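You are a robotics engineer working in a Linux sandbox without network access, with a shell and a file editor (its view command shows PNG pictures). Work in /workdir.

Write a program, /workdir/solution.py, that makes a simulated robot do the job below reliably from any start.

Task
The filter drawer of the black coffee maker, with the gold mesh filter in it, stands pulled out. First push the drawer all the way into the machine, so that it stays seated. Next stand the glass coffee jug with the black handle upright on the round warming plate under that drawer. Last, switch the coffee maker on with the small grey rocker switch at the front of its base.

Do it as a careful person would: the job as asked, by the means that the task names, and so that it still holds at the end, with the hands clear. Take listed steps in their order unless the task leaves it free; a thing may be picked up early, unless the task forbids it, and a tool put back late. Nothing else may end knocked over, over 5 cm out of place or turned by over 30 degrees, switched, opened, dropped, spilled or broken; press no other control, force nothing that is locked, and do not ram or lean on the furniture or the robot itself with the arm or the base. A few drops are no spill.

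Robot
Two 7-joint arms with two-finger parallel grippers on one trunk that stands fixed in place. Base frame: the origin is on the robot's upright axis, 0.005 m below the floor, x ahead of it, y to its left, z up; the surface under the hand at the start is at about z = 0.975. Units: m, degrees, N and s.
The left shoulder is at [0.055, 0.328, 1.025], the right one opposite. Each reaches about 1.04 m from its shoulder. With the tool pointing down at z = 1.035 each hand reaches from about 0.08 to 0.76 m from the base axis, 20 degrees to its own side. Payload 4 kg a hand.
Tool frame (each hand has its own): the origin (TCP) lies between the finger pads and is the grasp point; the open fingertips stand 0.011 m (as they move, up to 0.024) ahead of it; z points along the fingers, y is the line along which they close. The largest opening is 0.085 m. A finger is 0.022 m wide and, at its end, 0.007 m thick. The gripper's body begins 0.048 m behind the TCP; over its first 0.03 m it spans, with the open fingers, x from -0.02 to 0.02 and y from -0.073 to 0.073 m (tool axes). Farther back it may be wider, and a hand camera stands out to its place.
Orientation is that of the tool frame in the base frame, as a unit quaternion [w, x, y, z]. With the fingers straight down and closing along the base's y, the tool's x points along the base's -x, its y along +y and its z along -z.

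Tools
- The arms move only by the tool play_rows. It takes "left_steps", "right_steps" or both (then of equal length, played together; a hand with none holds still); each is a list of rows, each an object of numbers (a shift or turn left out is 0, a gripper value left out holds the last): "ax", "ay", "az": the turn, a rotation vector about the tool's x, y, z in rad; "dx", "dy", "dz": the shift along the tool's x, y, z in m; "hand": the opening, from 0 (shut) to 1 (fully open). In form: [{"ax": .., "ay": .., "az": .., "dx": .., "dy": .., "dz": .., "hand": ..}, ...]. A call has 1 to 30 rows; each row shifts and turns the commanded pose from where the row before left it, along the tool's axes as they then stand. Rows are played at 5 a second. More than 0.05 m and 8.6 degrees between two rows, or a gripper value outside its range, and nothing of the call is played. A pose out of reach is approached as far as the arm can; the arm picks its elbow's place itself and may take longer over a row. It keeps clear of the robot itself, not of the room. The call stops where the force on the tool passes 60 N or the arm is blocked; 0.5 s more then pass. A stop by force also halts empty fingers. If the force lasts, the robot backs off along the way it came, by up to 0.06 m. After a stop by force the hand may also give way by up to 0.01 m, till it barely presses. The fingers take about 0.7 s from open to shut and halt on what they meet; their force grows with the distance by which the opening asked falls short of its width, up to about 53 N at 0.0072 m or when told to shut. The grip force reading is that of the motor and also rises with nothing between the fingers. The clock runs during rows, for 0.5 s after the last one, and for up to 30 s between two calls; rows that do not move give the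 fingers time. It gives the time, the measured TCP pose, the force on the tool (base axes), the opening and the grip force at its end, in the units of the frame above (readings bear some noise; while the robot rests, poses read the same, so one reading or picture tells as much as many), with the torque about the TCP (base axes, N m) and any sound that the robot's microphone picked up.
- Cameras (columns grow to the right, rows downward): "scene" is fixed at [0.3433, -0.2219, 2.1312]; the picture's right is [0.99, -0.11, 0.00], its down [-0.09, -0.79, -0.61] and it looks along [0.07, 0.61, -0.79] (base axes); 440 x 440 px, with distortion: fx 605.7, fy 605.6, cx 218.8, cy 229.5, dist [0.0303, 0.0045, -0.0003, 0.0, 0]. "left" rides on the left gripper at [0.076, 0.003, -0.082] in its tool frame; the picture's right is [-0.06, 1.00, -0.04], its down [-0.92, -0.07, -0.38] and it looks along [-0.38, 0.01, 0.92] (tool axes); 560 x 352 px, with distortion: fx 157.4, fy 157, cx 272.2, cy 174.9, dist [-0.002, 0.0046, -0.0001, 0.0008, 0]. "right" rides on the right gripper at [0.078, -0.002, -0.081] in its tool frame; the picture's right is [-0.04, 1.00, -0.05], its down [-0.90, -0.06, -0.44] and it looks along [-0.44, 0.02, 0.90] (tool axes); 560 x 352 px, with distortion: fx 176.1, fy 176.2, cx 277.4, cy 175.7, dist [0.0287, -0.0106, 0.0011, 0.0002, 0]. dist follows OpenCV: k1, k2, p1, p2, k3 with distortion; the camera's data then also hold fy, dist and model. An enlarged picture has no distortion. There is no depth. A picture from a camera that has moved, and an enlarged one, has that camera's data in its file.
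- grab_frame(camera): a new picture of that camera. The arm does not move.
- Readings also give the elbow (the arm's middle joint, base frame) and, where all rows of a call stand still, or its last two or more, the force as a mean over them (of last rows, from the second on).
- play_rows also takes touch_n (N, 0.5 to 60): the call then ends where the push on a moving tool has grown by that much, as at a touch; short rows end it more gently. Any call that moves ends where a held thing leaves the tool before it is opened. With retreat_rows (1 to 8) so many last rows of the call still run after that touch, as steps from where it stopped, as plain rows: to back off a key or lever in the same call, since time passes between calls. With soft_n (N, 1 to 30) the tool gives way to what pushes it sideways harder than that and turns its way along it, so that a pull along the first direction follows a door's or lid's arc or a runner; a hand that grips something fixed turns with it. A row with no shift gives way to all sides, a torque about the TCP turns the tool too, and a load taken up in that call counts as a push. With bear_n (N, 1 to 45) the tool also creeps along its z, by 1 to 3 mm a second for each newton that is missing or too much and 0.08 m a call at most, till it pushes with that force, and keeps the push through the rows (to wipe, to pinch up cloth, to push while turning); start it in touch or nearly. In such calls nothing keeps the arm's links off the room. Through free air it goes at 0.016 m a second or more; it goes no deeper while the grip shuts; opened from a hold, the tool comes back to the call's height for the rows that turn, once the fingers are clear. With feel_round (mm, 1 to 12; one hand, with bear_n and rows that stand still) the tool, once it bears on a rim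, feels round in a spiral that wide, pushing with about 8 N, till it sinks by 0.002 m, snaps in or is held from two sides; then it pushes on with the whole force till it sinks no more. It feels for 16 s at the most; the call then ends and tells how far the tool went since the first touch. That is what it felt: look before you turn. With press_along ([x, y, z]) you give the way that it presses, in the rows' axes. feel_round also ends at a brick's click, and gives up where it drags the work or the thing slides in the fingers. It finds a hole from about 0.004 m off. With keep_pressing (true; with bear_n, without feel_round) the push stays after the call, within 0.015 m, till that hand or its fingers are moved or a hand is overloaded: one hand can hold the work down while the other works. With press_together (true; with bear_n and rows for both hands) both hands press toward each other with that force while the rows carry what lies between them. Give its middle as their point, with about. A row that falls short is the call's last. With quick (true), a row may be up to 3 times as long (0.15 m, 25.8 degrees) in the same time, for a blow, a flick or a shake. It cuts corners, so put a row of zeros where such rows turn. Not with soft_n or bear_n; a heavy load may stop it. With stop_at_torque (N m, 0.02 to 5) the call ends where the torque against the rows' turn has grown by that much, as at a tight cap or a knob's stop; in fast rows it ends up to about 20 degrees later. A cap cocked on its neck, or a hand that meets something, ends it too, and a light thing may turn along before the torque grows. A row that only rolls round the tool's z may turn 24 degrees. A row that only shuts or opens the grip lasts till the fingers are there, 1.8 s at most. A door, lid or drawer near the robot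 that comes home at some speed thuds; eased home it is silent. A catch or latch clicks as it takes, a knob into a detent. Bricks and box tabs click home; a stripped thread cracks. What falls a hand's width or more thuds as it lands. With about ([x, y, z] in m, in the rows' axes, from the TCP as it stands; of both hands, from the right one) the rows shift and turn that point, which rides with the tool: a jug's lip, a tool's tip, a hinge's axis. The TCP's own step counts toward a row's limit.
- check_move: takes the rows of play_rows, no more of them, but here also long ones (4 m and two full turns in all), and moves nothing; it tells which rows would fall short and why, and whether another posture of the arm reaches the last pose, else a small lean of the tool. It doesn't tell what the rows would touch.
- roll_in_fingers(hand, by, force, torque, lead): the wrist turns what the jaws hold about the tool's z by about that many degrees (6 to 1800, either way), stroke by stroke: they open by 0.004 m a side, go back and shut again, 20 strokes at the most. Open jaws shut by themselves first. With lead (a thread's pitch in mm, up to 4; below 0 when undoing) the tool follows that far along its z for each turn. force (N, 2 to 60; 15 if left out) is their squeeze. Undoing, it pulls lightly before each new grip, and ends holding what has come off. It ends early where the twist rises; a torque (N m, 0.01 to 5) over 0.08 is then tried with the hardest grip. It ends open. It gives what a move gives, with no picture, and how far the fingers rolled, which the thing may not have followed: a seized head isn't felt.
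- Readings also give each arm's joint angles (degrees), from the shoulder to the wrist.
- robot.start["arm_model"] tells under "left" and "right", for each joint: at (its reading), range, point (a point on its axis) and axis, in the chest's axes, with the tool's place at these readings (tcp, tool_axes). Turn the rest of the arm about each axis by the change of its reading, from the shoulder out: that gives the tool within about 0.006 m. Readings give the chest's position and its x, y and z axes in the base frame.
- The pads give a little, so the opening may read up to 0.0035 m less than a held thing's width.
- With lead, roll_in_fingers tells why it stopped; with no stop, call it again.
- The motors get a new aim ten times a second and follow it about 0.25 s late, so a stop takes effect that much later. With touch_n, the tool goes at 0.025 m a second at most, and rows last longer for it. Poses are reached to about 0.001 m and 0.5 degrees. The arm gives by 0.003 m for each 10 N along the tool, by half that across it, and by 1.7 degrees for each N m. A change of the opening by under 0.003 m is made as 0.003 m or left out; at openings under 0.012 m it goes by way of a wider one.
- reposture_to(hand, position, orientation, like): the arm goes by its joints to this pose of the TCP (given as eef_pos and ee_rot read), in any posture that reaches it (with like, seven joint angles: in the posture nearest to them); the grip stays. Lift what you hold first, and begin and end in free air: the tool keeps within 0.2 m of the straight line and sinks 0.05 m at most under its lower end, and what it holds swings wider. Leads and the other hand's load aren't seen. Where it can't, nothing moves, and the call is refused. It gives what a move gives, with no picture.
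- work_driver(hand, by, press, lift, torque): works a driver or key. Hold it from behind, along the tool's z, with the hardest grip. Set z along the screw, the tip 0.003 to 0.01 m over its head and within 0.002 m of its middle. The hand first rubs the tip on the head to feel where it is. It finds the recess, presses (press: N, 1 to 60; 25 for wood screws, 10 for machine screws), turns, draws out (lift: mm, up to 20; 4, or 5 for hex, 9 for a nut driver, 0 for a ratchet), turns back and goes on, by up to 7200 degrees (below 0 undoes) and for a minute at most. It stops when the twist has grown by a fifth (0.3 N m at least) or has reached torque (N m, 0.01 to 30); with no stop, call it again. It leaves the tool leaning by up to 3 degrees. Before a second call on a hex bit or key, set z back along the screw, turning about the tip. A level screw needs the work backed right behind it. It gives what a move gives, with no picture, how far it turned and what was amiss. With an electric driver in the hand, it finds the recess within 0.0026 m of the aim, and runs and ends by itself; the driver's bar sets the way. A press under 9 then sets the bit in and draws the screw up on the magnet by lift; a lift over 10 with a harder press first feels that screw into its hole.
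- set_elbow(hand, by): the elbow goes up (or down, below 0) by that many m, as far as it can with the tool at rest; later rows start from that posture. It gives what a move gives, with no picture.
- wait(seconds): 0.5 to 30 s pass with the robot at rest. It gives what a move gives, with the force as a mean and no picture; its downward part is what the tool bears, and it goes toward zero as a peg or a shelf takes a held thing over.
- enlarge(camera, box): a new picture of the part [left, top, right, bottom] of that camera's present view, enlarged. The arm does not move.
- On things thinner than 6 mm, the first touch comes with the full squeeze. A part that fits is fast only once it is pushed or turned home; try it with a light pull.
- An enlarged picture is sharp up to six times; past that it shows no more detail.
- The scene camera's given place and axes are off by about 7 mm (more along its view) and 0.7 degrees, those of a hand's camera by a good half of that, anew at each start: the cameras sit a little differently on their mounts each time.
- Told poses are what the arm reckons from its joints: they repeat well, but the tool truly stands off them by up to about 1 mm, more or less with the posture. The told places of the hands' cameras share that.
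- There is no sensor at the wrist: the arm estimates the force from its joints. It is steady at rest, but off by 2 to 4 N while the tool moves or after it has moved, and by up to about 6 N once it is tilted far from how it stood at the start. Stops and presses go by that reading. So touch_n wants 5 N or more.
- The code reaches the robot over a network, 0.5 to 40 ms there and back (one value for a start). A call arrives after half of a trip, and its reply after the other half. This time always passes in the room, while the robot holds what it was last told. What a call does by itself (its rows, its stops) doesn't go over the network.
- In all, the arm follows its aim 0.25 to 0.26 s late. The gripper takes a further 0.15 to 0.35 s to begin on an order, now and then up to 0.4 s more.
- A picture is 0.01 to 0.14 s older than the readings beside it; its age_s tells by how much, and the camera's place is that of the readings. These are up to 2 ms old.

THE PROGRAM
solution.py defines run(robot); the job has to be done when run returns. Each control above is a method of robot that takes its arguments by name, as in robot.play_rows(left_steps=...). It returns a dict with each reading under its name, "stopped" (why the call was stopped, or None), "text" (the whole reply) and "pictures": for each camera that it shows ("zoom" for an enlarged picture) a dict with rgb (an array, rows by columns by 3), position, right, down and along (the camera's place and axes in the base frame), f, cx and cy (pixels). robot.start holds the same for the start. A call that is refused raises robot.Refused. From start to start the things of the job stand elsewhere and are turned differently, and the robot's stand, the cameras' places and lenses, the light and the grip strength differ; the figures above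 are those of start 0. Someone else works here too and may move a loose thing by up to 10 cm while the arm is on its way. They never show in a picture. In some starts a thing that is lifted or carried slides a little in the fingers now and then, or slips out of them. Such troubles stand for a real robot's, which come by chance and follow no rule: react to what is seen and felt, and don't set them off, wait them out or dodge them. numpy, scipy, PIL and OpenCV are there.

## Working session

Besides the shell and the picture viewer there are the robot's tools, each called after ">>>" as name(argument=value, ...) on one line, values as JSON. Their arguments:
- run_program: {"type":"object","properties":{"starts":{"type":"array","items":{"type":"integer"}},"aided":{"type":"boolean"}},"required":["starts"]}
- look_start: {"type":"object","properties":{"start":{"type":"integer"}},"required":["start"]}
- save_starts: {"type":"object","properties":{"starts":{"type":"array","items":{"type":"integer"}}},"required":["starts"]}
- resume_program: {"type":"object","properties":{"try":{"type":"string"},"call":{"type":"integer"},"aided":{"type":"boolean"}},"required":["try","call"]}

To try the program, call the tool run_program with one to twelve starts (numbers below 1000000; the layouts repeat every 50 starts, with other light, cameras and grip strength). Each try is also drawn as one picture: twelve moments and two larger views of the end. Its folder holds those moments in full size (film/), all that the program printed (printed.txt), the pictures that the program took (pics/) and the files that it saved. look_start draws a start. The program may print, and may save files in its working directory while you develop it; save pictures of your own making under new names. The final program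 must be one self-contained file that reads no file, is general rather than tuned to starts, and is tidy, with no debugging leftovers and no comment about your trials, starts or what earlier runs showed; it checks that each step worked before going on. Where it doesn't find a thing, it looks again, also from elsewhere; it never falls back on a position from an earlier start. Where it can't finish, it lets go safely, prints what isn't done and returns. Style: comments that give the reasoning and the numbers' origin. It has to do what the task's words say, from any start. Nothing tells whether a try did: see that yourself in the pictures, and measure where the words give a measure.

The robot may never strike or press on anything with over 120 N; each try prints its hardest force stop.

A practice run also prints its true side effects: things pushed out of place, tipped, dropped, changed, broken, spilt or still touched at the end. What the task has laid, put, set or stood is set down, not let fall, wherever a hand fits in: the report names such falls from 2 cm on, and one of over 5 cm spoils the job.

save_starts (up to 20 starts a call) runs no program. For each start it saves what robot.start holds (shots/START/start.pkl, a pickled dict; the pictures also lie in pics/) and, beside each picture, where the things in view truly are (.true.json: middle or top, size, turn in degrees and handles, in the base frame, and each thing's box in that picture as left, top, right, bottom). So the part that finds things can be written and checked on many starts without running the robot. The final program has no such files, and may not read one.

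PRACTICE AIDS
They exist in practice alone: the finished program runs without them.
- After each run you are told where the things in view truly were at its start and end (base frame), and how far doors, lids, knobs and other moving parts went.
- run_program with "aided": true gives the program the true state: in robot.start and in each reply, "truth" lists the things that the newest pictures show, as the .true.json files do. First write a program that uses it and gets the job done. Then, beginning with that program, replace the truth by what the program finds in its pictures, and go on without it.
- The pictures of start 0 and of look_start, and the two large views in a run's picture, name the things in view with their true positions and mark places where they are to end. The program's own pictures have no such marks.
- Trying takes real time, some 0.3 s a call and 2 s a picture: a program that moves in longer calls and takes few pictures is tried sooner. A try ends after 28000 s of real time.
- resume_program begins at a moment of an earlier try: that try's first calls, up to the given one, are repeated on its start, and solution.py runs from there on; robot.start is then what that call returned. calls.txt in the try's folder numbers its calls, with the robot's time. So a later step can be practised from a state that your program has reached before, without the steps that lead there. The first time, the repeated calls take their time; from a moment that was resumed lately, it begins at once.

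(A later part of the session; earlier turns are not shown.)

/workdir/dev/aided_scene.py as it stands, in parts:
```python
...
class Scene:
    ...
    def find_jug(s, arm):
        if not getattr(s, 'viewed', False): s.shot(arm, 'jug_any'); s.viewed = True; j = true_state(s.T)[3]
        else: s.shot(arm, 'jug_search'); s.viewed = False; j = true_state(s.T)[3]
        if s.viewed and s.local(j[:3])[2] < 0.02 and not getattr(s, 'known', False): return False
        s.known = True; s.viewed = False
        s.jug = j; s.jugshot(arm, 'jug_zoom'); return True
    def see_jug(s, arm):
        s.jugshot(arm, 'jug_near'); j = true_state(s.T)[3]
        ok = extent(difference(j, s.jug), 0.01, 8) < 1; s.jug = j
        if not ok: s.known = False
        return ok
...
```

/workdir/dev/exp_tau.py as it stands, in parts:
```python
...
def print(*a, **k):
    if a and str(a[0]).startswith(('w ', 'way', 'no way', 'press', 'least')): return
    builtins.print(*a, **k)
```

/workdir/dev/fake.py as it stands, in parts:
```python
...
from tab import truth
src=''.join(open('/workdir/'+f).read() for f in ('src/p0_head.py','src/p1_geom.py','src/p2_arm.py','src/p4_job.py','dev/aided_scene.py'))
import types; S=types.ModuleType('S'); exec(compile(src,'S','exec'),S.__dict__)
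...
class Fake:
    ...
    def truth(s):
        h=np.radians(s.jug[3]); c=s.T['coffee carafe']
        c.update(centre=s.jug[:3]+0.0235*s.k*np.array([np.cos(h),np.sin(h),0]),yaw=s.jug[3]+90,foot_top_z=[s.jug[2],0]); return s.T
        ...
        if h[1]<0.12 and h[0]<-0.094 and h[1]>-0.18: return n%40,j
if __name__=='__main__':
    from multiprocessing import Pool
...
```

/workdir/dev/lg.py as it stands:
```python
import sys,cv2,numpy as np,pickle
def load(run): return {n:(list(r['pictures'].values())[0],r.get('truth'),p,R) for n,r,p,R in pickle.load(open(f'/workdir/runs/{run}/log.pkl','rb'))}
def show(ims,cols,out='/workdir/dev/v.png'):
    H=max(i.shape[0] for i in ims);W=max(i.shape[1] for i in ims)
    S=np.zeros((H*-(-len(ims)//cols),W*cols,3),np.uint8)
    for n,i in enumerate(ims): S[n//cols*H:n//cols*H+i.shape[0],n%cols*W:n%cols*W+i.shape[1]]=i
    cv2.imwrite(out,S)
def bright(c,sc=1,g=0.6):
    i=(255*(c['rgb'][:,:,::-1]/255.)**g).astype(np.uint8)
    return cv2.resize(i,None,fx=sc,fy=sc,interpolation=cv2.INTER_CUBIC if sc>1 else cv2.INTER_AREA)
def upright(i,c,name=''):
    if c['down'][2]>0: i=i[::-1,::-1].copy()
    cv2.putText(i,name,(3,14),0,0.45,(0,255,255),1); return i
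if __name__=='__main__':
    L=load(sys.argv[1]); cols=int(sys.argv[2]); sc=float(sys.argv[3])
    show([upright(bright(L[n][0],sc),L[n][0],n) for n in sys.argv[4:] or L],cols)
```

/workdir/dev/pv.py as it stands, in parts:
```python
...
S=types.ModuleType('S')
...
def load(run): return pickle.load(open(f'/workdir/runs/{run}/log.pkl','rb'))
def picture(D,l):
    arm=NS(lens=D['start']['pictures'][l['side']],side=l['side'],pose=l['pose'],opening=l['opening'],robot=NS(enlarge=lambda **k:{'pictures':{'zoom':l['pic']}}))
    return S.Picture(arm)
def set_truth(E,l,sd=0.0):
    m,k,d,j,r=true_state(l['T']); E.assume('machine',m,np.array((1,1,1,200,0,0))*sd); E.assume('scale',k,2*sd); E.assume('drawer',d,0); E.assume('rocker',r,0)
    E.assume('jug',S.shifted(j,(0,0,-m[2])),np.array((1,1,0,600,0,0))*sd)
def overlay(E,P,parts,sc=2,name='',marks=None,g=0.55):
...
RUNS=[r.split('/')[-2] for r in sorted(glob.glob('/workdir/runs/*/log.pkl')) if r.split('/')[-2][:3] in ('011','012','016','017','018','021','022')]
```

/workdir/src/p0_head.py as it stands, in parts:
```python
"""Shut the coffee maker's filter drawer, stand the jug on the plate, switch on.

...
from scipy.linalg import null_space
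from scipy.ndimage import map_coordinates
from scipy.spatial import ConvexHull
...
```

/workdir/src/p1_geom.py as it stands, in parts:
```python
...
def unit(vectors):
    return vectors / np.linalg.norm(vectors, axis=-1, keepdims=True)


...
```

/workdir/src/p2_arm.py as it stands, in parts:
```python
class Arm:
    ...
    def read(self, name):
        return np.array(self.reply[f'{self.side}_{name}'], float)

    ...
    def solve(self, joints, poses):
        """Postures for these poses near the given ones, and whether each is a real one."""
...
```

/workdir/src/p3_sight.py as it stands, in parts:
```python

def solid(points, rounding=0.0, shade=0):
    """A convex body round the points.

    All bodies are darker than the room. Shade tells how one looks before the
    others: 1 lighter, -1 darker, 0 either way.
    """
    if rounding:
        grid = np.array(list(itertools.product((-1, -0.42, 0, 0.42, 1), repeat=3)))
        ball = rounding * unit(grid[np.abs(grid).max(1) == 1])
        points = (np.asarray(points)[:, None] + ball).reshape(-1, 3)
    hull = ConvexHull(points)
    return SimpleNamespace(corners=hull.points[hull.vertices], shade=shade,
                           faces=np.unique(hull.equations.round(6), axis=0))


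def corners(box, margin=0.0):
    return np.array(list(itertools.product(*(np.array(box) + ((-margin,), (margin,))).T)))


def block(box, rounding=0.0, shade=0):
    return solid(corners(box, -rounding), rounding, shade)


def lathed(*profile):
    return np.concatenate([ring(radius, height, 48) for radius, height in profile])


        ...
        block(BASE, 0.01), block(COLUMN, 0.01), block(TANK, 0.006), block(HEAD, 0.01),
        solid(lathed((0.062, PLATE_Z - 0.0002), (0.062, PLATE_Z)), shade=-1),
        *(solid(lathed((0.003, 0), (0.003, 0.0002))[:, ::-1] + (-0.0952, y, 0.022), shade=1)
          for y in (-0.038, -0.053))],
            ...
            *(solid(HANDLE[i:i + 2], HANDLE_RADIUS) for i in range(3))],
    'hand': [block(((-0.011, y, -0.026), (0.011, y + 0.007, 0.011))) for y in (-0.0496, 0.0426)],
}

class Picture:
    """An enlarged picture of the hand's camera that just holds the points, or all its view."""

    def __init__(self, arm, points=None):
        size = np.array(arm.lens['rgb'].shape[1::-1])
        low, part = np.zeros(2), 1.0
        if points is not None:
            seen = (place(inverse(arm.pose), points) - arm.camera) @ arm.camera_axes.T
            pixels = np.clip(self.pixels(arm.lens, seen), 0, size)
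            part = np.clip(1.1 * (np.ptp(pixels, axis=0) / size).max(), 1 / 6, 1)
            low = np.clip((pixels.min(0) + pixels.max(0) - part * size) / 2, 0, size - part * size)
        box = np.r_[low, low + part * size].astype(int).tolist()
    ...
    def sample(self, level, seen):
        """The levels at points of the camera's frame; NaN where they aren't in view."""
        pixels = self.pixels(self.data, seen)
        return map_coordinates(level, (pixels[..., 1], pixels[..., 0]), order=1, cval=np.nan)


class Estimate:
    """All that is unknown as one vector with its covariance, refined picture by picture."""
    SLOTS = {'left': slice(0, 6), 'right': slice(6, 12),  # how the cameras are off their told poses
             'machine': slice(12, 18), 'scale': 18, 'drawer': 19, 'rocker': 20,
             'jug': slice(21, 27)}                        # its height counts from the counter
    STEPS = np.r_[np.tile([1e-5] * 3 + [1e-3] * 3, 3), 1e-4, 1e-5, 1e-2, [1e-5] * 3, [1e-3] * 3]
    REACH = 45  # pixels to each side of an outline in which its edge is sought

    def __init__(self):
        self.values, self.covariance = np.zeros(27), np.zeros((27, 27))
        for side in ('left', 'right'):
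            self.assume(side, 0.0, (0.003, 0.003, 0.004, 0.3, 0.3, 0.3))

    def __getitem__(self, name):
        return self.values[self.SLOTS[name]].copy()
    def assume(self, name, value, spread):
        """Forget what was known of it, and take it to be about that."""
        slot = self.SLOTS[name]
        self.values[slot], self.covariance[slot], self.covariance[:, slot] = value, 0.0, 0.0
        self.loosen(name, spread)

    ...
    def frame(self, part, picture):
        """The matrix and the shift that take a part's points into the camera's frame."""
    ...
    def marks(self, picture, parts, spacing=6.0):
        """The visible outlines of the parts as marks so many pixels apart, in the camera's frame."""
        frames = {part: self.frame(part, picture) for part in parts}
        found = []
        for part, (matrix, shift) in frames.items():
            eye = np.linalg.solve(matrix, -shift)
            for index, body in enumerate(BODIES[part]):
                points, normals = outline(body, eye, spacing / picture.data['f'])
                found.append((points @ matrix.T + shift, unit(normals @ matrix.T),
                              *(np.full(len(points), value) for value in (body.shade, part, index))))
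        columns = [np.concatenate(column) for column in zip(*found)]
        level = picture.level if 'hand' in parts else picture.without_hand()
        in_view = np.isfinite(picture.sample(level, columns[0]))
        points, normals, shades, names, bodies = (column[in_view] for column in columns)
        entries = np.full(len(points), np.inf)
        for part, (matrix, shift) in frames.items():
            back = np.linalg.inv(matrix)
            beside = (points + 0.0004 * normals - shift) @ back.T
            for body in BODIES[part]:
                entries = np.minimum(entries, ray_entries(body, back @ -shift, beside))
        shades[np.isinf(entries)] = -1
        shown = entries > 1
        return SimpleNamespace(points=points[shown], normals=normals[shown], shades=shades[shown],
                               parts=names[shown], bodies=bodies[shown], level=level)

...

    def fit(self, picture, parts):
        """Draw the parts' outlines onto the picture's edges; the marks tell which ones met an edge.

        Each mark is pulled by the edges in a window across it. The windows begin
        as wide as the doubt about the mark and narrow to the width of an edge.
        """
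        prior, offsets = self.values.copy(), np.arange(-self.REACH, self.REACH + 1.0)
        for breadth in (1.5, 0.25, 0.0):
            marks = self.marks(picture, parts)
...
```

View /workdir/dev/v.png

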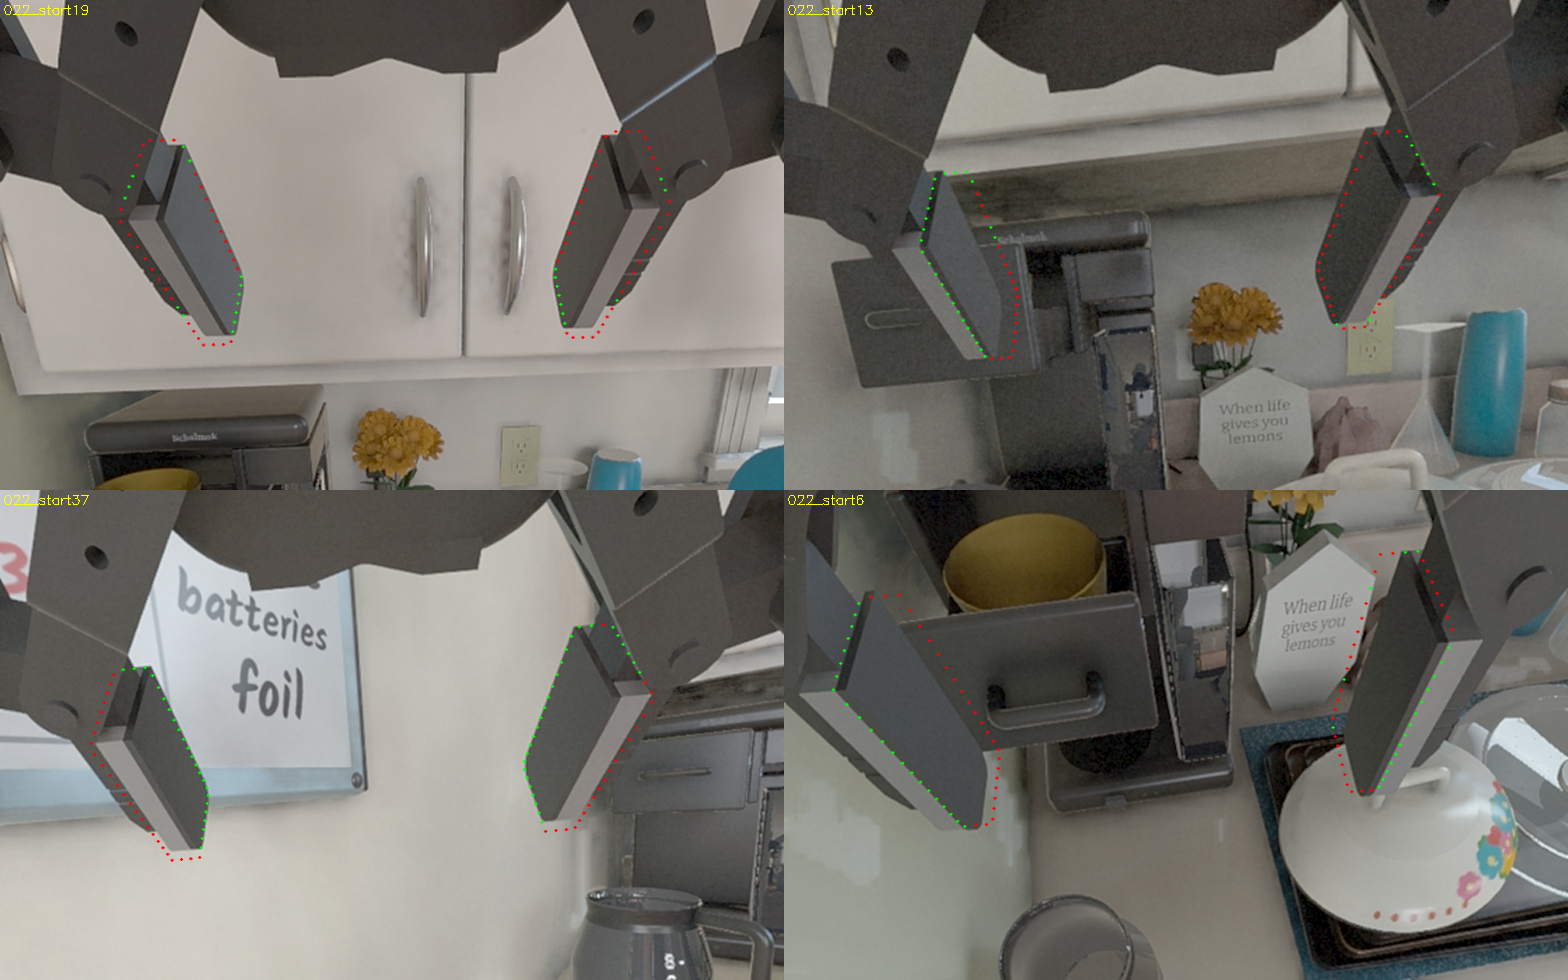

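```bash
cd /workdir && python3 - <<'E'
s=open('src/p3_sight.py').read()
s=s.replace('''def solid(points, rounding=0.0, shade=0):
    """A convex body round the points.

    All bodies are darker than the room. Shade tells how one looks before the
    others: 1 lighter, -1 darker, 0 either way.
    """''','''def solid(points, rounding=0.0, shades=(-1, 0)):
    """A convex body round the points.

    Its shades tell how it looks before the room and before other bodies:
    -1 darker, 1 lighter, 0 either way.
    """''').replace("shade=shade,\n","shades=shades,\n").replace("def block(box, rounding=0.0, shade=0):\n    return solid(corners(box, -rounding), rounding, shade)","def block(box, rounding=0.0, shades=(-1, 0)):\n    return solid(corners(box, -rounding), rounding, shades)")
s=s.replace("shade=-1)","shades=(-1, -1))").replace("shade=1)","shades=(-1, 1))")
a=s.index("    'hand': ["); b=s.index("}\n\n\nclass Picture")
s=s[:a]+'''    'hand': [solid(corners(box) * (1, side, 1), shades=(shade, shade)) for side in (-1, 1) for box, shade in (
        (((-0.011, 0.0426, -0.0265), (0.0109, 0.0434, 0.011)), -1),
        (((0.0109, 0.0434, -0.0265), (0.011, 0.0497, 0.011)), 1))],
'''+s[b:]
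s=s.replace('''                found.append((points @ matrix.T + shift, unit(normals @ matrix.T),
                              *(np.full(len(points), value) for value in (body.shade, part, index))))''','''                found.append((points @ matrix.T + shift, unit(normals @ matrix.T),
                              *(np.repeat([value], len(points), 0) for value in (body.shades, part, index))))''')
s=s.replace('''        shades[np.isinf(entries)] = -1
        shown = entries > 1
''','''        shades, shown = np.where(np.isinf(entries), *shades.T), entries > 1
''')
a=s.index("    def fit(self, picture, parts):")
s=s[:a]+'''    def edges(self, picture, marks, steps):
        """For each mark, at steps of that length across it: how much like its edge it looks there."""
        across = marks.points[:, None] + (marks.normals * steps[:, None])[:, None] * self.OFFSETS[:, None]
        rise = np.nan_to_num(np.gradient(picture.sample(marks.level, across), axis=1))
        return np.where(marks.shades[:, None] * rise > 0, 0.0, rise ** 2)

    def align(self, picture, parts):
        """Of all that the doubt allows, take what lays the most marks on edges."""
        marks = self.marks(picture, parts)
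        variances, directions = np.linalg.eigh(self.covariance)
        root = directions * np.sqrt(np.maximum(variances, 0.0))
        moves = self.slopes(picture, marks) @ root
        steps = np.maximum(marks.pixel, np.linalg.norm(moves, axis=1) / 12)
        edges = self.edges(picture, marks, steps)
        merit = edges / (edges + 0.04 ** 2) * np.where(marks.shades, 1.0, 0.5)[:, None]
        # Only those few directions of the doubt are searched that show in this picture.
        patterns, sizes, turns = np.linalg.svd(moves / steps[:, None], full_matrices=False)
        shows = np.abs(patterns * sizes).max(0) > 1.5
        random = np.random.default_rng(0)
        guesses = 1.3 * random.normal(size=(3000, shows.sum()))
        for slack in (4, 3, 3, 2, 2, 1.5, 1.5, 1, 1):
            blunt = grey_dilation(merit, structure=[-(np.arange(-8, 9) / (2 * slack)) ** 2])
            at = np.rint(guesses @ (patterns * sizes)[:, shows].T).astype(int) - self.OFFSETS[0]
            scores = blunt[np.arange(len(blunt)), np.clip(at, 0, len(self.OFFSETS) - 1)].sum(1)
            best = guesses[np.argsort((guesses ** 2).sum(1) - scores)[:150]]
            a, b, c = random.choice(best, (3, 1500))
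            guesses = np.r_[best, a + random.random((1500, 1)) * (b - c)]
        self.values += root @ turns[shows].T @ best[0]

    def fit(self, picture, parts):
        """Draw the parts' outlines onto the picture's edges; the marks tell which ones met an edge."""
        prior = self.values.copy()
        self.align(picture, parts)
        for breadth in (2.5, 1.0):
            marks, start = self.marks(picture, parts), self.values.copy()
            slopes = self.slopes(picture, marks) / marks.pixel[:, None]
            edges, window = self.edges(picture, marks, marks.pixel), breadth * (1.5 + 0.0004 / marks.pixel)
            for _ in range(10):
                at = slopes @ (self.values - start)
                pull = edges * np.exp(-0.5 * ((self.OFFSETS - at[:, None]) / window[:, None]) ** 2) + 1e-12
                strength = pull.sum(1)
                goal = pull @ self.OFFSETS / strength
                scatter = pull @ self.OFFSETS ** 2 / strength - goal ** 2
                trust = strength ** 2 / (strength ** 2 + (0.001 * window) ** 2)
                trust /= 1 + ((goal - at) / (0.6 * window)) ** 4
                # Neighbouring marks err alike, so only every tenth counts as a reading.
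                weights = 0.1 * trust / (scatter + 0.3 + (0.0004 / marks.pixel) ** 2)
                information = slopes.T * weights @ slopes
                covariance = np.linalg.solve(np.eye(len(prior)) + self.covariance @ information,
                                             self.covariance)
                self.values = prior + covariance @ (slopes.T * weights @ (goal - slopes @ (prior - start)))
        self.covariance = covariance
        marks.met, marks.miss = trust, (goal - at) * marks.pixel
        return marks
'''
s=s.replace("    REACH = 45  # pixels to each side of an outline in which its edge is sought","    OFFSETS = np.arange(-45, 46)  # the steps across an outline at which its edge is sought")
s=s.replace("parts=names[shown], bodies=bodies[shown], level=level)","parts=names[shown], bodies=bodies[shown], level=level,\n                               pixel=np.linalg.norm(points[shown], axis=1) / picture.data['f'])")
open('src/p3_sight.py','w').write(s)
s=open('src/p0_head.py').read().replace("import map_coordinates","import grey_dilation, map_coordinates"); open('src/p0_head.py','w').write(s)
E
cat > /tmp/t.py <<'E'
import sys; sys.path.insert(0,'/workdir/dev')
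from pv import *
ims=[]; A=[]
for r in RUNS:
    D=load(r); out=[]
    for l in [l for l in D['log'] if l['name']=='pads' and l['opening']>0.08][:3]:
        P=picture(D,l); E=S.Estimate(); t=time.time(); M=E.fit(P,['hand']); out.append('%s %.2f'%((E[l['side']]*1e3)[:3].round(1),M.met.mean())); A.append(E[l['side']])
        if r in ('022_start19','022_start13','022_start37','022_start6') and len(out)==1: ims.append(overlay(E,P,['hand'],1.2,r,M))
    print(r,*out)
show(ims,2); print(np.median(A,0)*(1e3,1e3,1e3,1,1,1),np.std(A,0)*(1e3,1e3,1e3,1,1,1),time.time()-t)
E
OMP_NUM_THREADS=1 python3 /tmp/t.py
```

```text
011_start0 [ 4.2 -3.1 -1.6] 0.60 [ 3.8 -2.9 -1.7] 0.66 [ 4.4 -2.4 -1.6] 0.67
011_start37 [-1.8  0.8 -1.3] 0.75 [-3.7 -0.8  0.6] 0.64 [-3.9 -0.7  0.4] 0.63
011_start39 [1.9 3.4 4.1] 0.68 [1.5 3.6 3.9] 0.59 [1.9 3.4 3.7] 0.60
012_start12 [ -1.7  -0.6 -12.9] 0.69 [ -1.6  -0.3 -13.1] 0.69 [ -1.7  -0.6 -13.1] 0.66
012_start13 [-0.1 -0.5 -1.3] 0.62 [-0.3 -0.6 -0.6] 0.71 [-0.2  0.1 -1.2] 0.73
012_start27 [ 1.6 -0.1 -4.4] 0.74 [ 1.4 -0.7 -3.9] 0.66 [ 1.1 -0.7 -4.3] 0.66
012_start34 [-4.9 -1.4  1.6] 0.71 [-4.6 -1.2  1.7] 0.71 [-5.  -1.7  1.3] 0.71
012_start5 [ 0.8  0.8 -3. ] 0.66 [ 0.9  0.8 -2.6] 0.70 [ 0.7  0.8 -3.2] 0.71
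016_start0 [ 4.2 -3.  -1.3] 0.61 [ 4.2 -2.7 -1.7] 0.66 [ 4.1 -2.5 -1.5] 0.67
016_start13 [-0.1 -0.6 -1.2] 0.61 [-0.2 -0.5 -0.9] 0.69 [ 0.  -0.1 -1.4] 0.72
016_start27 [ 1.5 -0.2 -4.4] 0.73 [ 1.3 -0.5 -3.9] 0.67 [ 1.4 -0.5 -3.8] 0.72
017_start13 [-0.2 -0.7 -1. ] 0.59 [-0.3 -0.8 -0.8] 0.72 [-0.5 -0.1 -1. ] 0.72
017_start15 [-2.   1.4  0.6] 0.57 [-1.1  1.8 -0.2] 0.68 [-1.4  2.3  0.3] 0.67
017_start18 [0.4 0.1 4.8] 0.66 [0.4 0.1 5.7] 0.68 [ 0.3 -0.   5.3] 0.68
017_start31 [-2.  -0.9 -5.1] 0.60 [-1.4 -0.3 -5.2] 0.68 [-1.6 -0.6 -5.3] 0.71
017_start63 [-2.3 -2.6 -4.5] 0.63 [-2.1 -2.6 -4.3] 0.68 [-2.3 -2.6 -4.2] 0.62
017_start8 [-2.7  0.  -0. ] 0.58 [-2.2 -0.3 -0.2] 0.62 [-2.7 -0.4 -0.2] 0.68
018_start0 [ 4.2 -3.  -1.3] 0.61 [ 4.2 -2.7 -1.7] 0.66 [ 4.  -2.8 -1.4] 0.69
018_start13 [-0.1 -0.6 -1.2] 0.61 [-1.  -0.6 -1.1] 0.71 [-0.6  0.1 -1. ] 0.72
021_start13 [-0.1 -0.6 -1.2] 0.61 [-0.2 -0.3 -0.8] 0.70 [-0.2 -0.1 -0.9] 0.70
021_start27 [ 1.5 -0.1 -4.3] 0.74 [ 1.6 -0.6 -4. ] 0.69 [ 1.1 -0.3 -3.9] 0.72
022_start1 [ 2.9 -3.4  0.2] 0.73 [ 2.6 -3.6  0.6] 0.67 [ 2.2 -3.   0.3] 0.74
022_start13 [-0.2 -0.7 -1. ] 0.59 [-0.6 -0.6 -1. ] 0.72 [-0.2 -0.1 -1.2] 0.72
022_start19 [ 0.6 -3.4 -5.3] 0.72 [ 0.7 -3.4 -5.1] 0.67 [ 0.6 -3.5 -5.4] 0.72
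022_start24 [-2.8  0.8  6.8] 0.72 [-2.9  0.4  6.6] 0.72 [-2.9  0.3  5.8] 0.77
022_start37 [-1.8  0.7 -1.4] 0.74 [-4.  -0.6  0.4] 0.68 [-3.9 -0.7  0.6] 0.63
022_start6 [-3.4  1.8  9.3] 0.60 [-3.   1.7  9.3] 0.65 [-2.9  1.6  9.3] 0.65
[-0.22 -0.55 -1.22  0.    0.    0.  ] [2.36 1.6  4.14 0.03 0.03 0.05] 0.05099177360534668
```

View /workdir/dev/v.png

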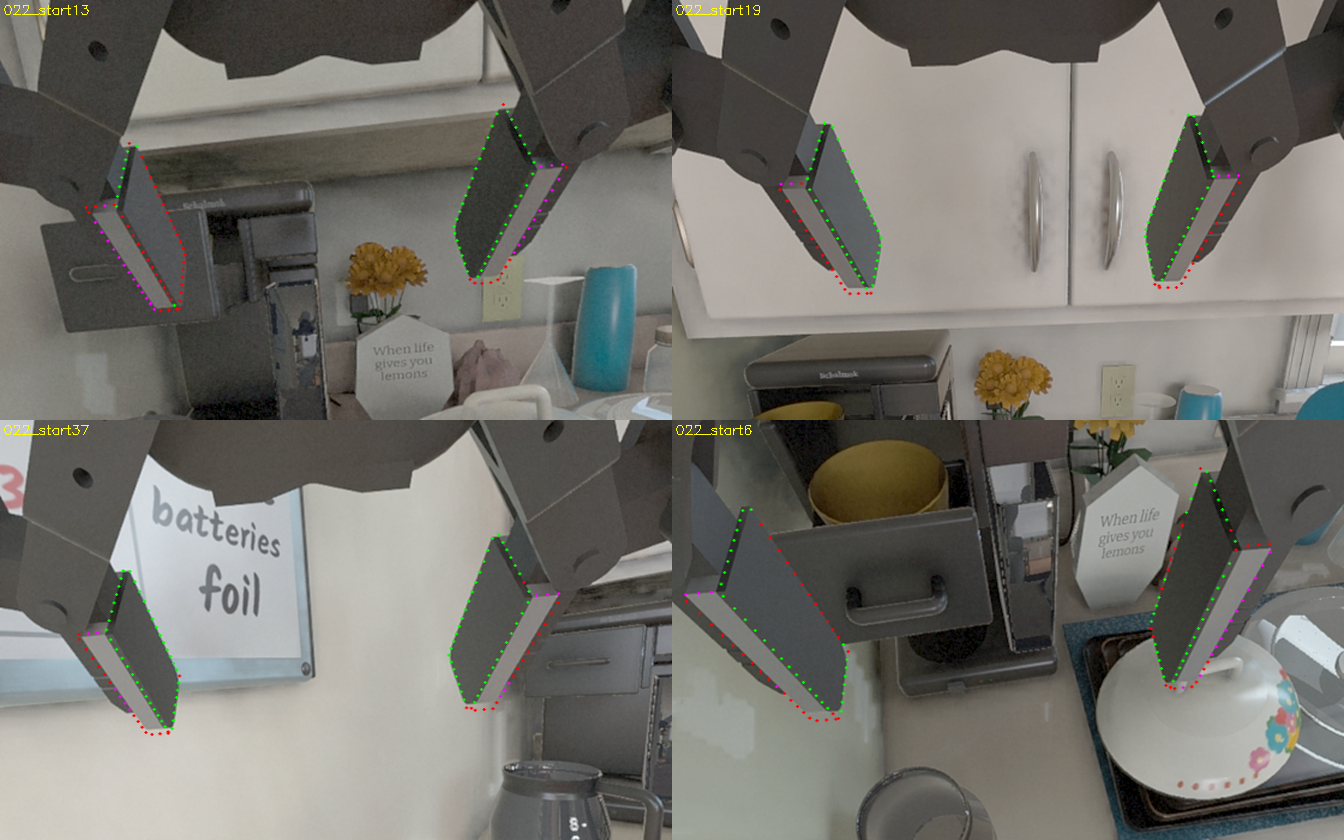

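```bash
cd /workdir && cat >> dev/pv.py <<'E'
def calibrated(D):
    E=S.Estimate()
    for l in [l for l in D['log'] if l['name']=='pads' and l['opening']>0.08][:3]: E.fit(picture(D,l),['hand'])
    return E
def truth_sheet(items,cols=2,sc=1.4,parts=('machine','drawer','rocker','jug')):
    ims=[]
    for r,name,n in items:
        D=load(r); E=calibrated(D); l=[l for l in D['log'] if l['name']==name][n]; set_truth(E,l); ims.append(overlay(E,picture(D,l),parts,sc,f'{r} {name}'))
    show(ims,cols)
E
cat > /tmp/t.py <<'E'
import sys; sys.path.insert(0,'/workdir/dev')
from pv import *
truth_sheet([('022_start6','base',1),('022_start6','drawer',0),('022_start6','drawer',1),('022_start6','drawer',2),('022_start37','base',1),('022_start37','drawer',3)],sc=1.6)
E
OMP_NUM_THREADS=1 python3 /tmp/t.py
```

```text
(no output)
```

View /workdir/dev/v.png

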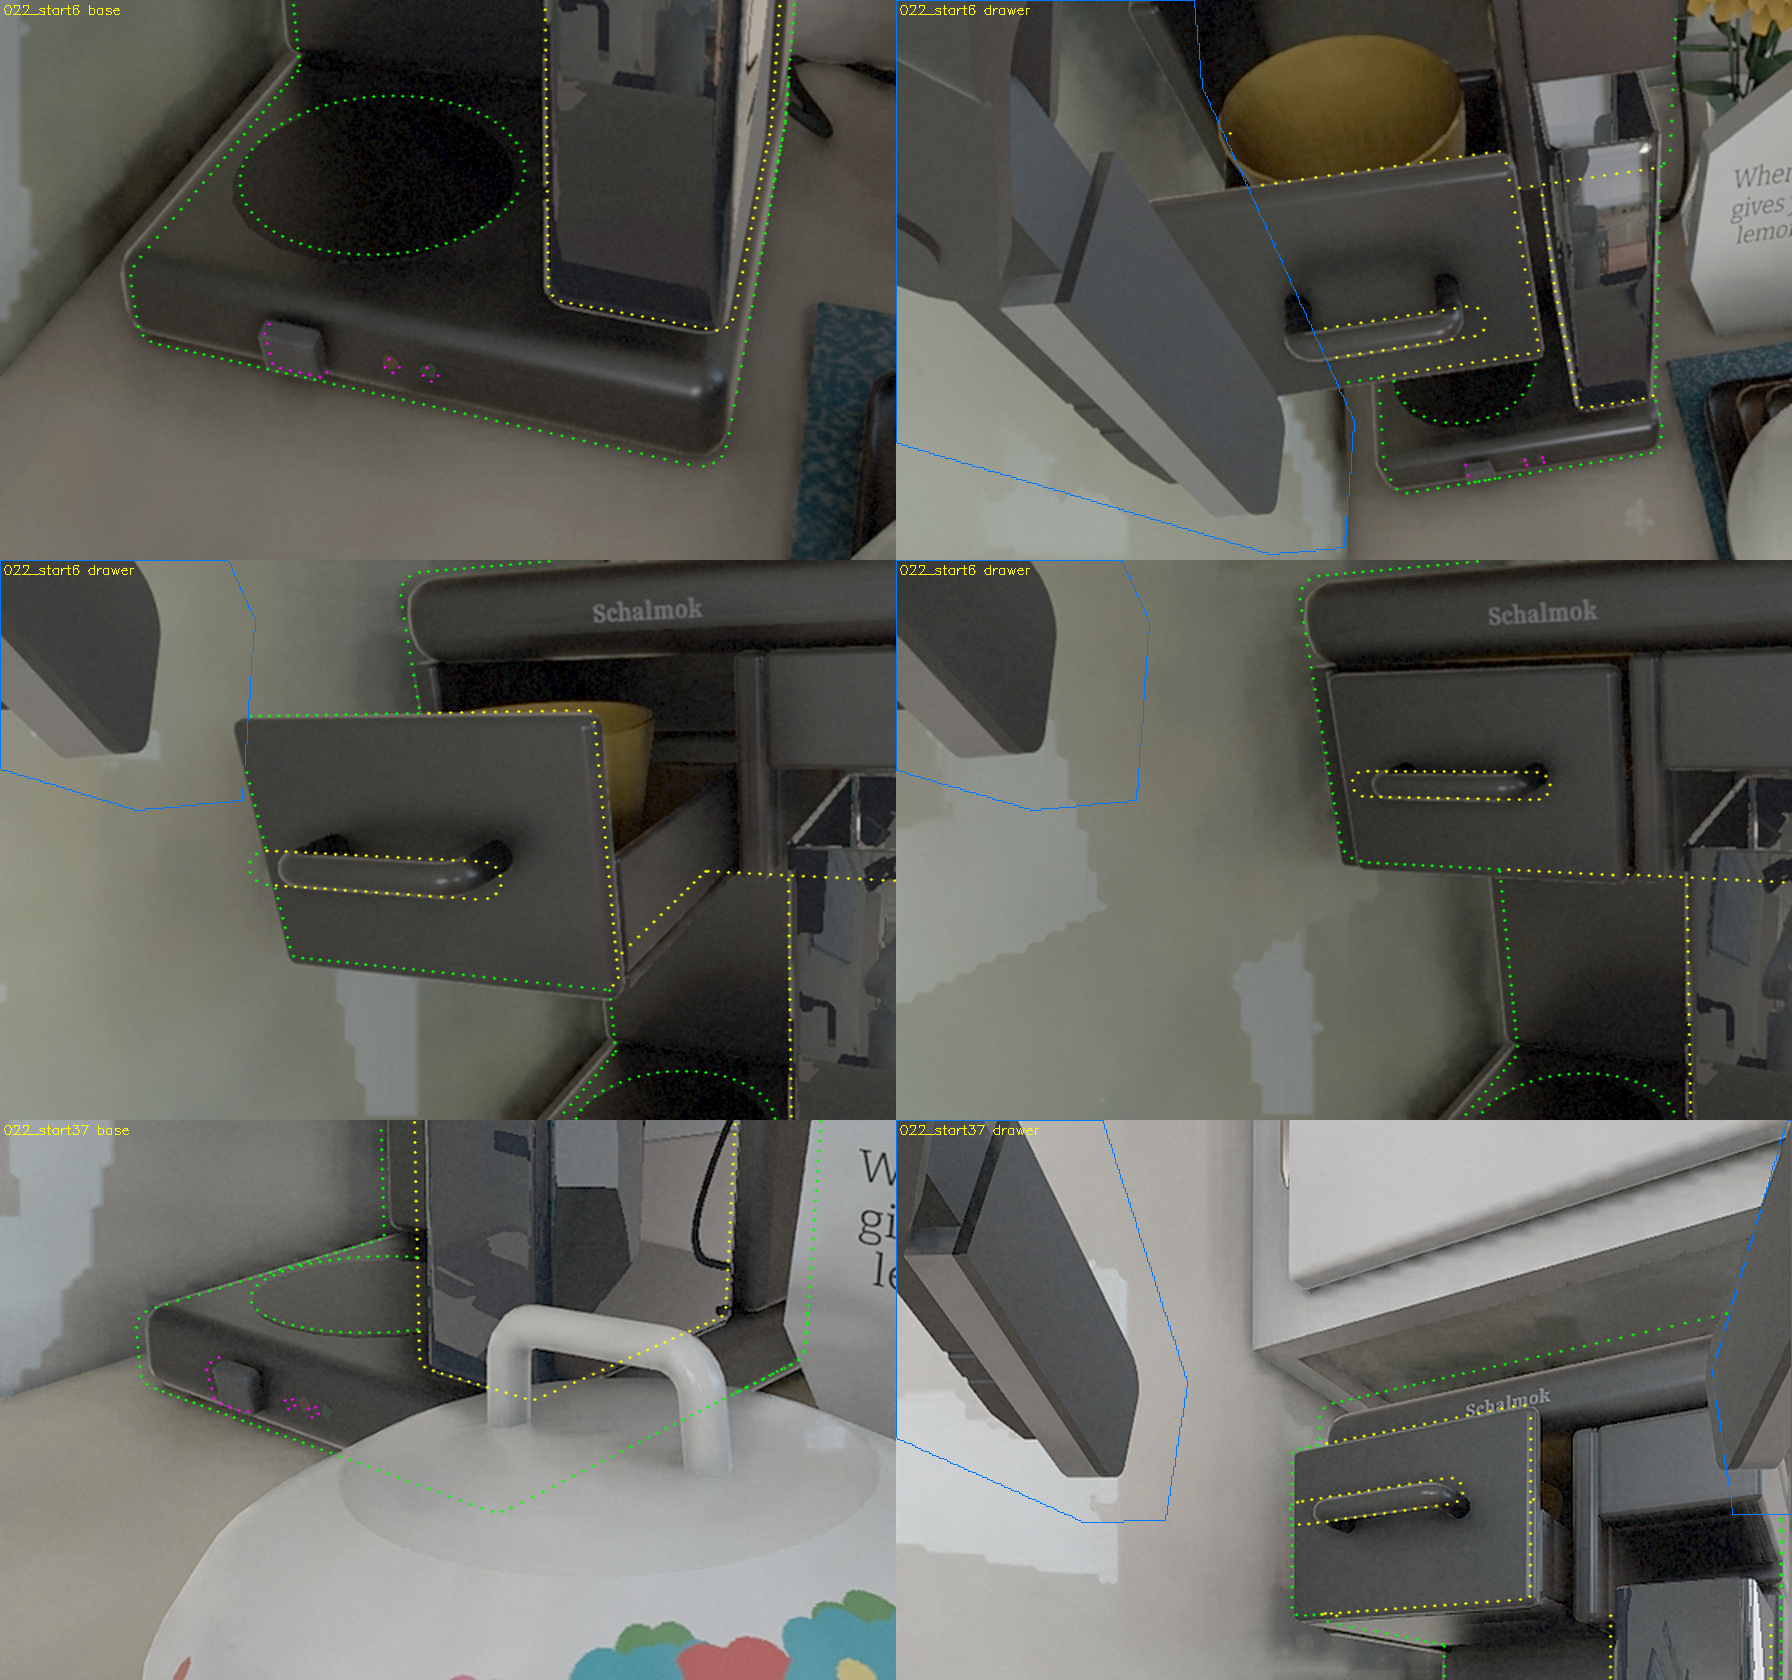

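```bash
cd /workdir && cat > dev/ba.py <<'E'
"""Joint fit of the bodies' dimensions (mm) over the logged pictures."""
from pv import *
import json,os
DIM=dict(
 base=[-94,-158,0,150,78,41,12], column=[80,-158,35,150,78,340,6], tank=[-70,-156,43,74,-90,245,4], lid=[-80,-158,328,150,78,360,12],
 housing=[-74,-78,233,140,78,335,2], shoulder=[-74,-158,278,140,-70,335,2], plate=[63,43], lamp1=[-38,22,3,-95.2], lamp2=[-53,22,3,-95.2],
 front=[-83,-66,233,-74,66,321,2], pull=[-108,28,278,5.5], tray=[-76,-64,234,60,64,270,1], rocker=[-6,-11,-10,-1,11,10,1.5],
 belly=[45,56,64,67,67,63,57], collar=[58,127,61,149], bar=[58,137,95,137,7], bend=[95,137,107,125,7], grip=[107,125,107,48,7], pad=[11,42.6,43.4,49,-26.5,9])
ZS=[0,10,25,45,65,95,127]
if os.path.exists('/workdir/dev/dims.json'): DIM.update(json.load(open('/workdir/dev/dims.json')))
def box(p,sh=(-1,0)): return [S.block((p[:3],p[3:6]),p[6],sh)]
def lamp(p): return [S.solid(S.lathed((p[2],0),(p[2],0.0002))[:,::-1]+(p[3],p[0],p[1]),shades=(-1,1))]
def caps(p): return [S.solid([(p[0],0,p[1]),(p[2],0,p[3])],p[4])]
MAKE=dict(base=('machine',box),column=('machine',box),tank=('machine',box),lid=('machine',box),housing=('machine',box),shoulder=('machine',box),
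 plate=('machine',lambda p:[S.solid(S.lathed((p[0],p[1]-0.0002),(p[0],p[1])),shades=(-1,-1))]),lamp1=('machine',lamp),lamp2=('machine',lamp),
 front=('drawer',box),pull=('drawer',lambda p:[S.solid([(p[0],-p[1],p[2]),(p[0],p[1],p[2])],p[3])]),tray=('drawer',box),rocker=('rocker',lambda p:box(p,(-1,1))),
 belly=('jug',lambda p:[S.solid(S.lathed(*zip(p,np.array(ZS)/1e3)))]),collar=('jug',lambda p:[S.solid(S.lathed(p[:2],p[2:]))]),bar=('jug',caps),bend=('jug',caps),grip=('jug',caps),
 pad=('hand',lambda p:[S.solid(S.corners(b)*(1,side,1),shades=(sh,sh)) for side in(-1,1) for b,sh in((((-p[0],p[1],p[4]),(p[0]-1e-4,p[2],p[5])),-1),(((p[0]-1e-4,p[2],p[4]),(p[0],p[3],p[5])),1))]))
def build(variants=False):
    B={}; V={}; col=0
    for n,(part,f) in MAKE.items():
        p=np.array(DIM[n])/1e3; bs=f(p); i0=len(B.setdefault(part,[])); B[part]+=bs
        for k in range(len(p)*variants):
            for i,b in enumerate(f(p+1e-5*np.eye(len(p))[k])): V.setdefault((part,i0+i),[]).append((col+k,b))
        col+=len(p)
    S.BODIES.update(B); return V,col
def parts_of(l): return ['hand'] if l['name']=='pads' else ['machine','drawer','rocker','jug']
def usable(l):
    if l['name']=='pads': return l['opening']>0.0845
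    return l['name'] in('base','drawer','jug_zoom','jug_near','sw_base','switch') and {'filter drawer','coffee carafe'}<=set(l['seen'])
def one(a):
    r,mount,breadth=a; D=load(r); N=np.zeros((NP+12,)*2); g=np.zeros(NP+12); st={}
    if mount is None: mount=calibrated(D).values[:12]
    for l in filter(usable,D['log']):
        P=picture(D,l); E=S.Estimate(); set_truth(E,l,0.0005)
        for i,s in enumerate(('left','right')): E.assume(s,mount[6*i:6*i+6],(4e-4,4e-4,4e-4,.04,.04,.04))
        v0=E.values.copy(); C=E.covariance.copy(); M=E.marks(P,parts_of(l))
        if len(M.points)<10: continue
        A=E.slopes(P,M); ed=E.edges(P,M,M.pixel); win=breadth*(1.5+4e-4/M.pixel); J=np.zeros((len(A),NP+12)); J[:,NP:]=A[:,:12]
        for (part,i),vs in V.items():
            own=(M.parts==part)&(M.bodies==i)
            if own.any():
                n=M.normals[own]@E.frame(part,P)[0]; h=(n@S.BODIES[part][i].corners.T).max(1)
                for c,b in vs: J[own,c]=((n@b.corners.T).max(1)-h)/1e-5*1e-3
        dx=np.zeros(27)
        for _ in range(6):
            at=A@dx/M.pixel; goal=at
            for _ in range(2):
                pull=ed*np.exp(-.5*((E.OFFSETS-goal[:,None])/win[:,None])**2)+1e-12; s=pull.sum(1); goal=pull@E.OFFSETS/s
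            tr=s**2/(s**2+(.001*win)**2)/(1+((goal-at)/(.8*win))**4); w=.1*tr/((pull@E.OFFSETS**2/s-goal**2+.3)*M.pixel**2+4e-4**2); y=goal*M.pixel
            K=np.linalg.solve(np.eye(27)+C@(A.T*w@A),C); dx=K@(A.T*w@y)
        B=J.T*w@A; N+=J.T*w@J-B@K@B.T; g+=J.T*w@y-B@dx
        for k in set(zip(M.parts,M.bodies)): own=(M.parts==k[0])&(M.bodies==k[1]); st[k]=st.get(k,0)+np.array((own.sum(),tr[own].sum()))
    pr=1/np.tile((.003,.003,.005,.25,.25,.25),2)**2; N[NP:,NP:]+=np.diag(pr); g[NP:]-=pr*mount
    return N,g,mount,st
if __name__=='__main__':
    from multiprocessing import Pool
    runs=list({r.split('_')[1]:r for r in RUNS}.values()); mounts=pickle.load(open('/workdir/dev/mounts.pkl','rb')) if os.path.exists('/workdir/dev/mounts.pkl') else {}
    for breadth in map(float,sys.argv[1:]):
        V,NP=build(True)
        with Pool(2) as p: R=p.map(one,[(r,mounts.get(r.split('_')[1]),breadth) for r in runs])
        N=np.eye(NP)/0.7**2; g=np.zeros(NP)
        for n,h,m,_ in R: K=n[:NP,NP:]@np.linalg.inv(n[NP:,NP:]); N+=n[:NP,:NP]-K@n[NP:,:NP]; g+=h[:NP]-K@h[NP:]
        d=np.clip(np.linalg.solve(N,g),-1.5,1.5); c=0
        for r,(n,h,m,_) in zip(runs,R): mounts[r.split('_')[1]]=m+np.linalg.solve(n[NP:,NP:],h[NP:]-n[NP:,:NP]@d)
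        for n in MAKE:
            DIM[n]=list((np.array(DIM[n])+d[c:c+len(DIM[n])]).round(2)); c+=len(DIM[n])
            if len(DIM[n])==7 and n!='belly': DIM[n][6]=float(np.clip(DIM[n][6],0.3,np.subtract(DIM[n][3:6],DIM[n][:3]).min()/2-0.1))
        st={k:sum(x[3].get(k,0) for x in R) for k in V}; print(breadth,'step',np.abs(d).max().round(2),'met',(sum(st.values())[1]/sum(st.values())[0]).round(3),flush=True)
    json.dump(DIM,open('/workdir/dev/dims.json','w')); pickle.dump(mounts,open('/workdir/dev/mounts.pkl','wb'))
    for (n,v),k in zip(((n,DIM[n]) for n in MAKE),V): print(n,np.round(v,1),'n',st[k][0],'met %.2f'%(st[k][1]/st[k][0]))
    m=np.array(list(mounts.values()))[:,:6]*(1e3,1e3,1e3,1,1,1); print(m.mean(0),m.std(0))
E
time OMP_NUM_THREADS=1 timeout 570 python3 dev/ba.py 3 3 2 2 1.5 1.5 1.2 1 2>&1 | tail -32
```

```text
3.0 step 1.5 met 0.657
3.0 step 1.5 met 0.739
2.0 step 1.5 met 0.764
2.0 step 1.5 met 0.799
1.5 step 1.5 met 0.805
1.5 step 0.96 met 0.829
1.2 step 0.49 met 0.817
1.0 step 0.45 met 0.802
base [ -87.3 -159.1    1.2  149.6   81.5   40.4   11.2] n 15604.0 met 0.91
column [  85.6 -159.    36.5  149.4   81.9  340.    11.3] n 1803.0 met 0.83
tank [ -67.7 -155.2   41.3   72.6  -90.7  244.4    6.6] n 11867.0 met 0.85
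lid [ -79.1 -158.1  326.6  149.7   80.8  359.8   13.4] n 1868.0 met 0.91
housing [-73.6 -83.1 230.2 140.   81.5 334.3   0.9] n 1065.0 met 0.73
shoulder [ -74.4 -159.6  279.3  140.   -70.   334.9    2. ] n 689.0 met 0.70
plate [61.5 41.3] n 10204.0 met 0.65
lamp1 [-38.6  21.5   3.  -90.2] n 1167.0 met 0.88
lamp2 [-53.4  21.5   3.  -90.1] n 1185.0 met 0.85
front [-82.4 -70.2 230.1 -73.6  68.4 322.1   4.3] n 5292.0 met 0.88
pull [-107.8   28.2  278.6    5.5] n 1715.0 met 0.89
tray [-75.9 -66.4 229.7  60.3  64.3 270.5   1.2] n 764.0 met 0.64
rocker [ -5.1 -11.7 -11.6   3.9  11.6  10.4   2.4] n 5051.0 met 0.70
belly [52.8 59.7 67.  65.3 65.3 62.7 49.9] n 11985.0 met 0.67
collar [ 52.9 125.   52.2 149. ] n 10620.0 met 0.80
bar [ 56.6 136.5  94.  133.5   6.7] n 2564.0 met 0.86
bend [ 92.9 134.9 103.  124.9   6.6] n 1699.0 met 0.76
grip [103.6 121.9 104.5  44.9   6.7] n 6313.0 met 0.89
pad [ 10.1  42.3  44.7  50.  -26.3   9.3] n 2231.0 met 0.85
[-0.32 -0.33 -2.01  0.05  0.02 -0.15] [2.28 2.04 5.22 0.22 0.24 0.27]
real	0m36.731s
user	1m5.847s
sys	0m2.579s
```

```bash
cd /workdir && cat >> dev/pv.py <<'E'
def ba_sheet(items,cols=2,sc=1.4):
    import ba; ba.build(); mounts=pickle.load(open('/workdir/dev/mounts.pkl','rb')); ims=[]
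    for r,name,n in items:
        D=load(r); E=S.Estimate(); E.values[:12]=mounts[r.split('_')[1]]; l=[l for l in D['log'] if l['name']==name][n]; set_truth(E,l); ims.append(overlay(E,picture(D,l),ba.parts_of(l),sc,f'{r} {name}'))
    show(ims,cols)
E
cat > /tmp/t.py <<'E'
import sys; sys.path.insert(0,'/workdir/dev')
from pv import *
ba_sheet([('022_start19','jug_zoom',0),('022_start19','jug_near',0),('022_start6','jug_near',-1),('022_start6','switch',-1)],sc=1.4)
E
OMP_NUM_THREADS=1 python3 /tmp/t.py
```

```text
(no output)
```

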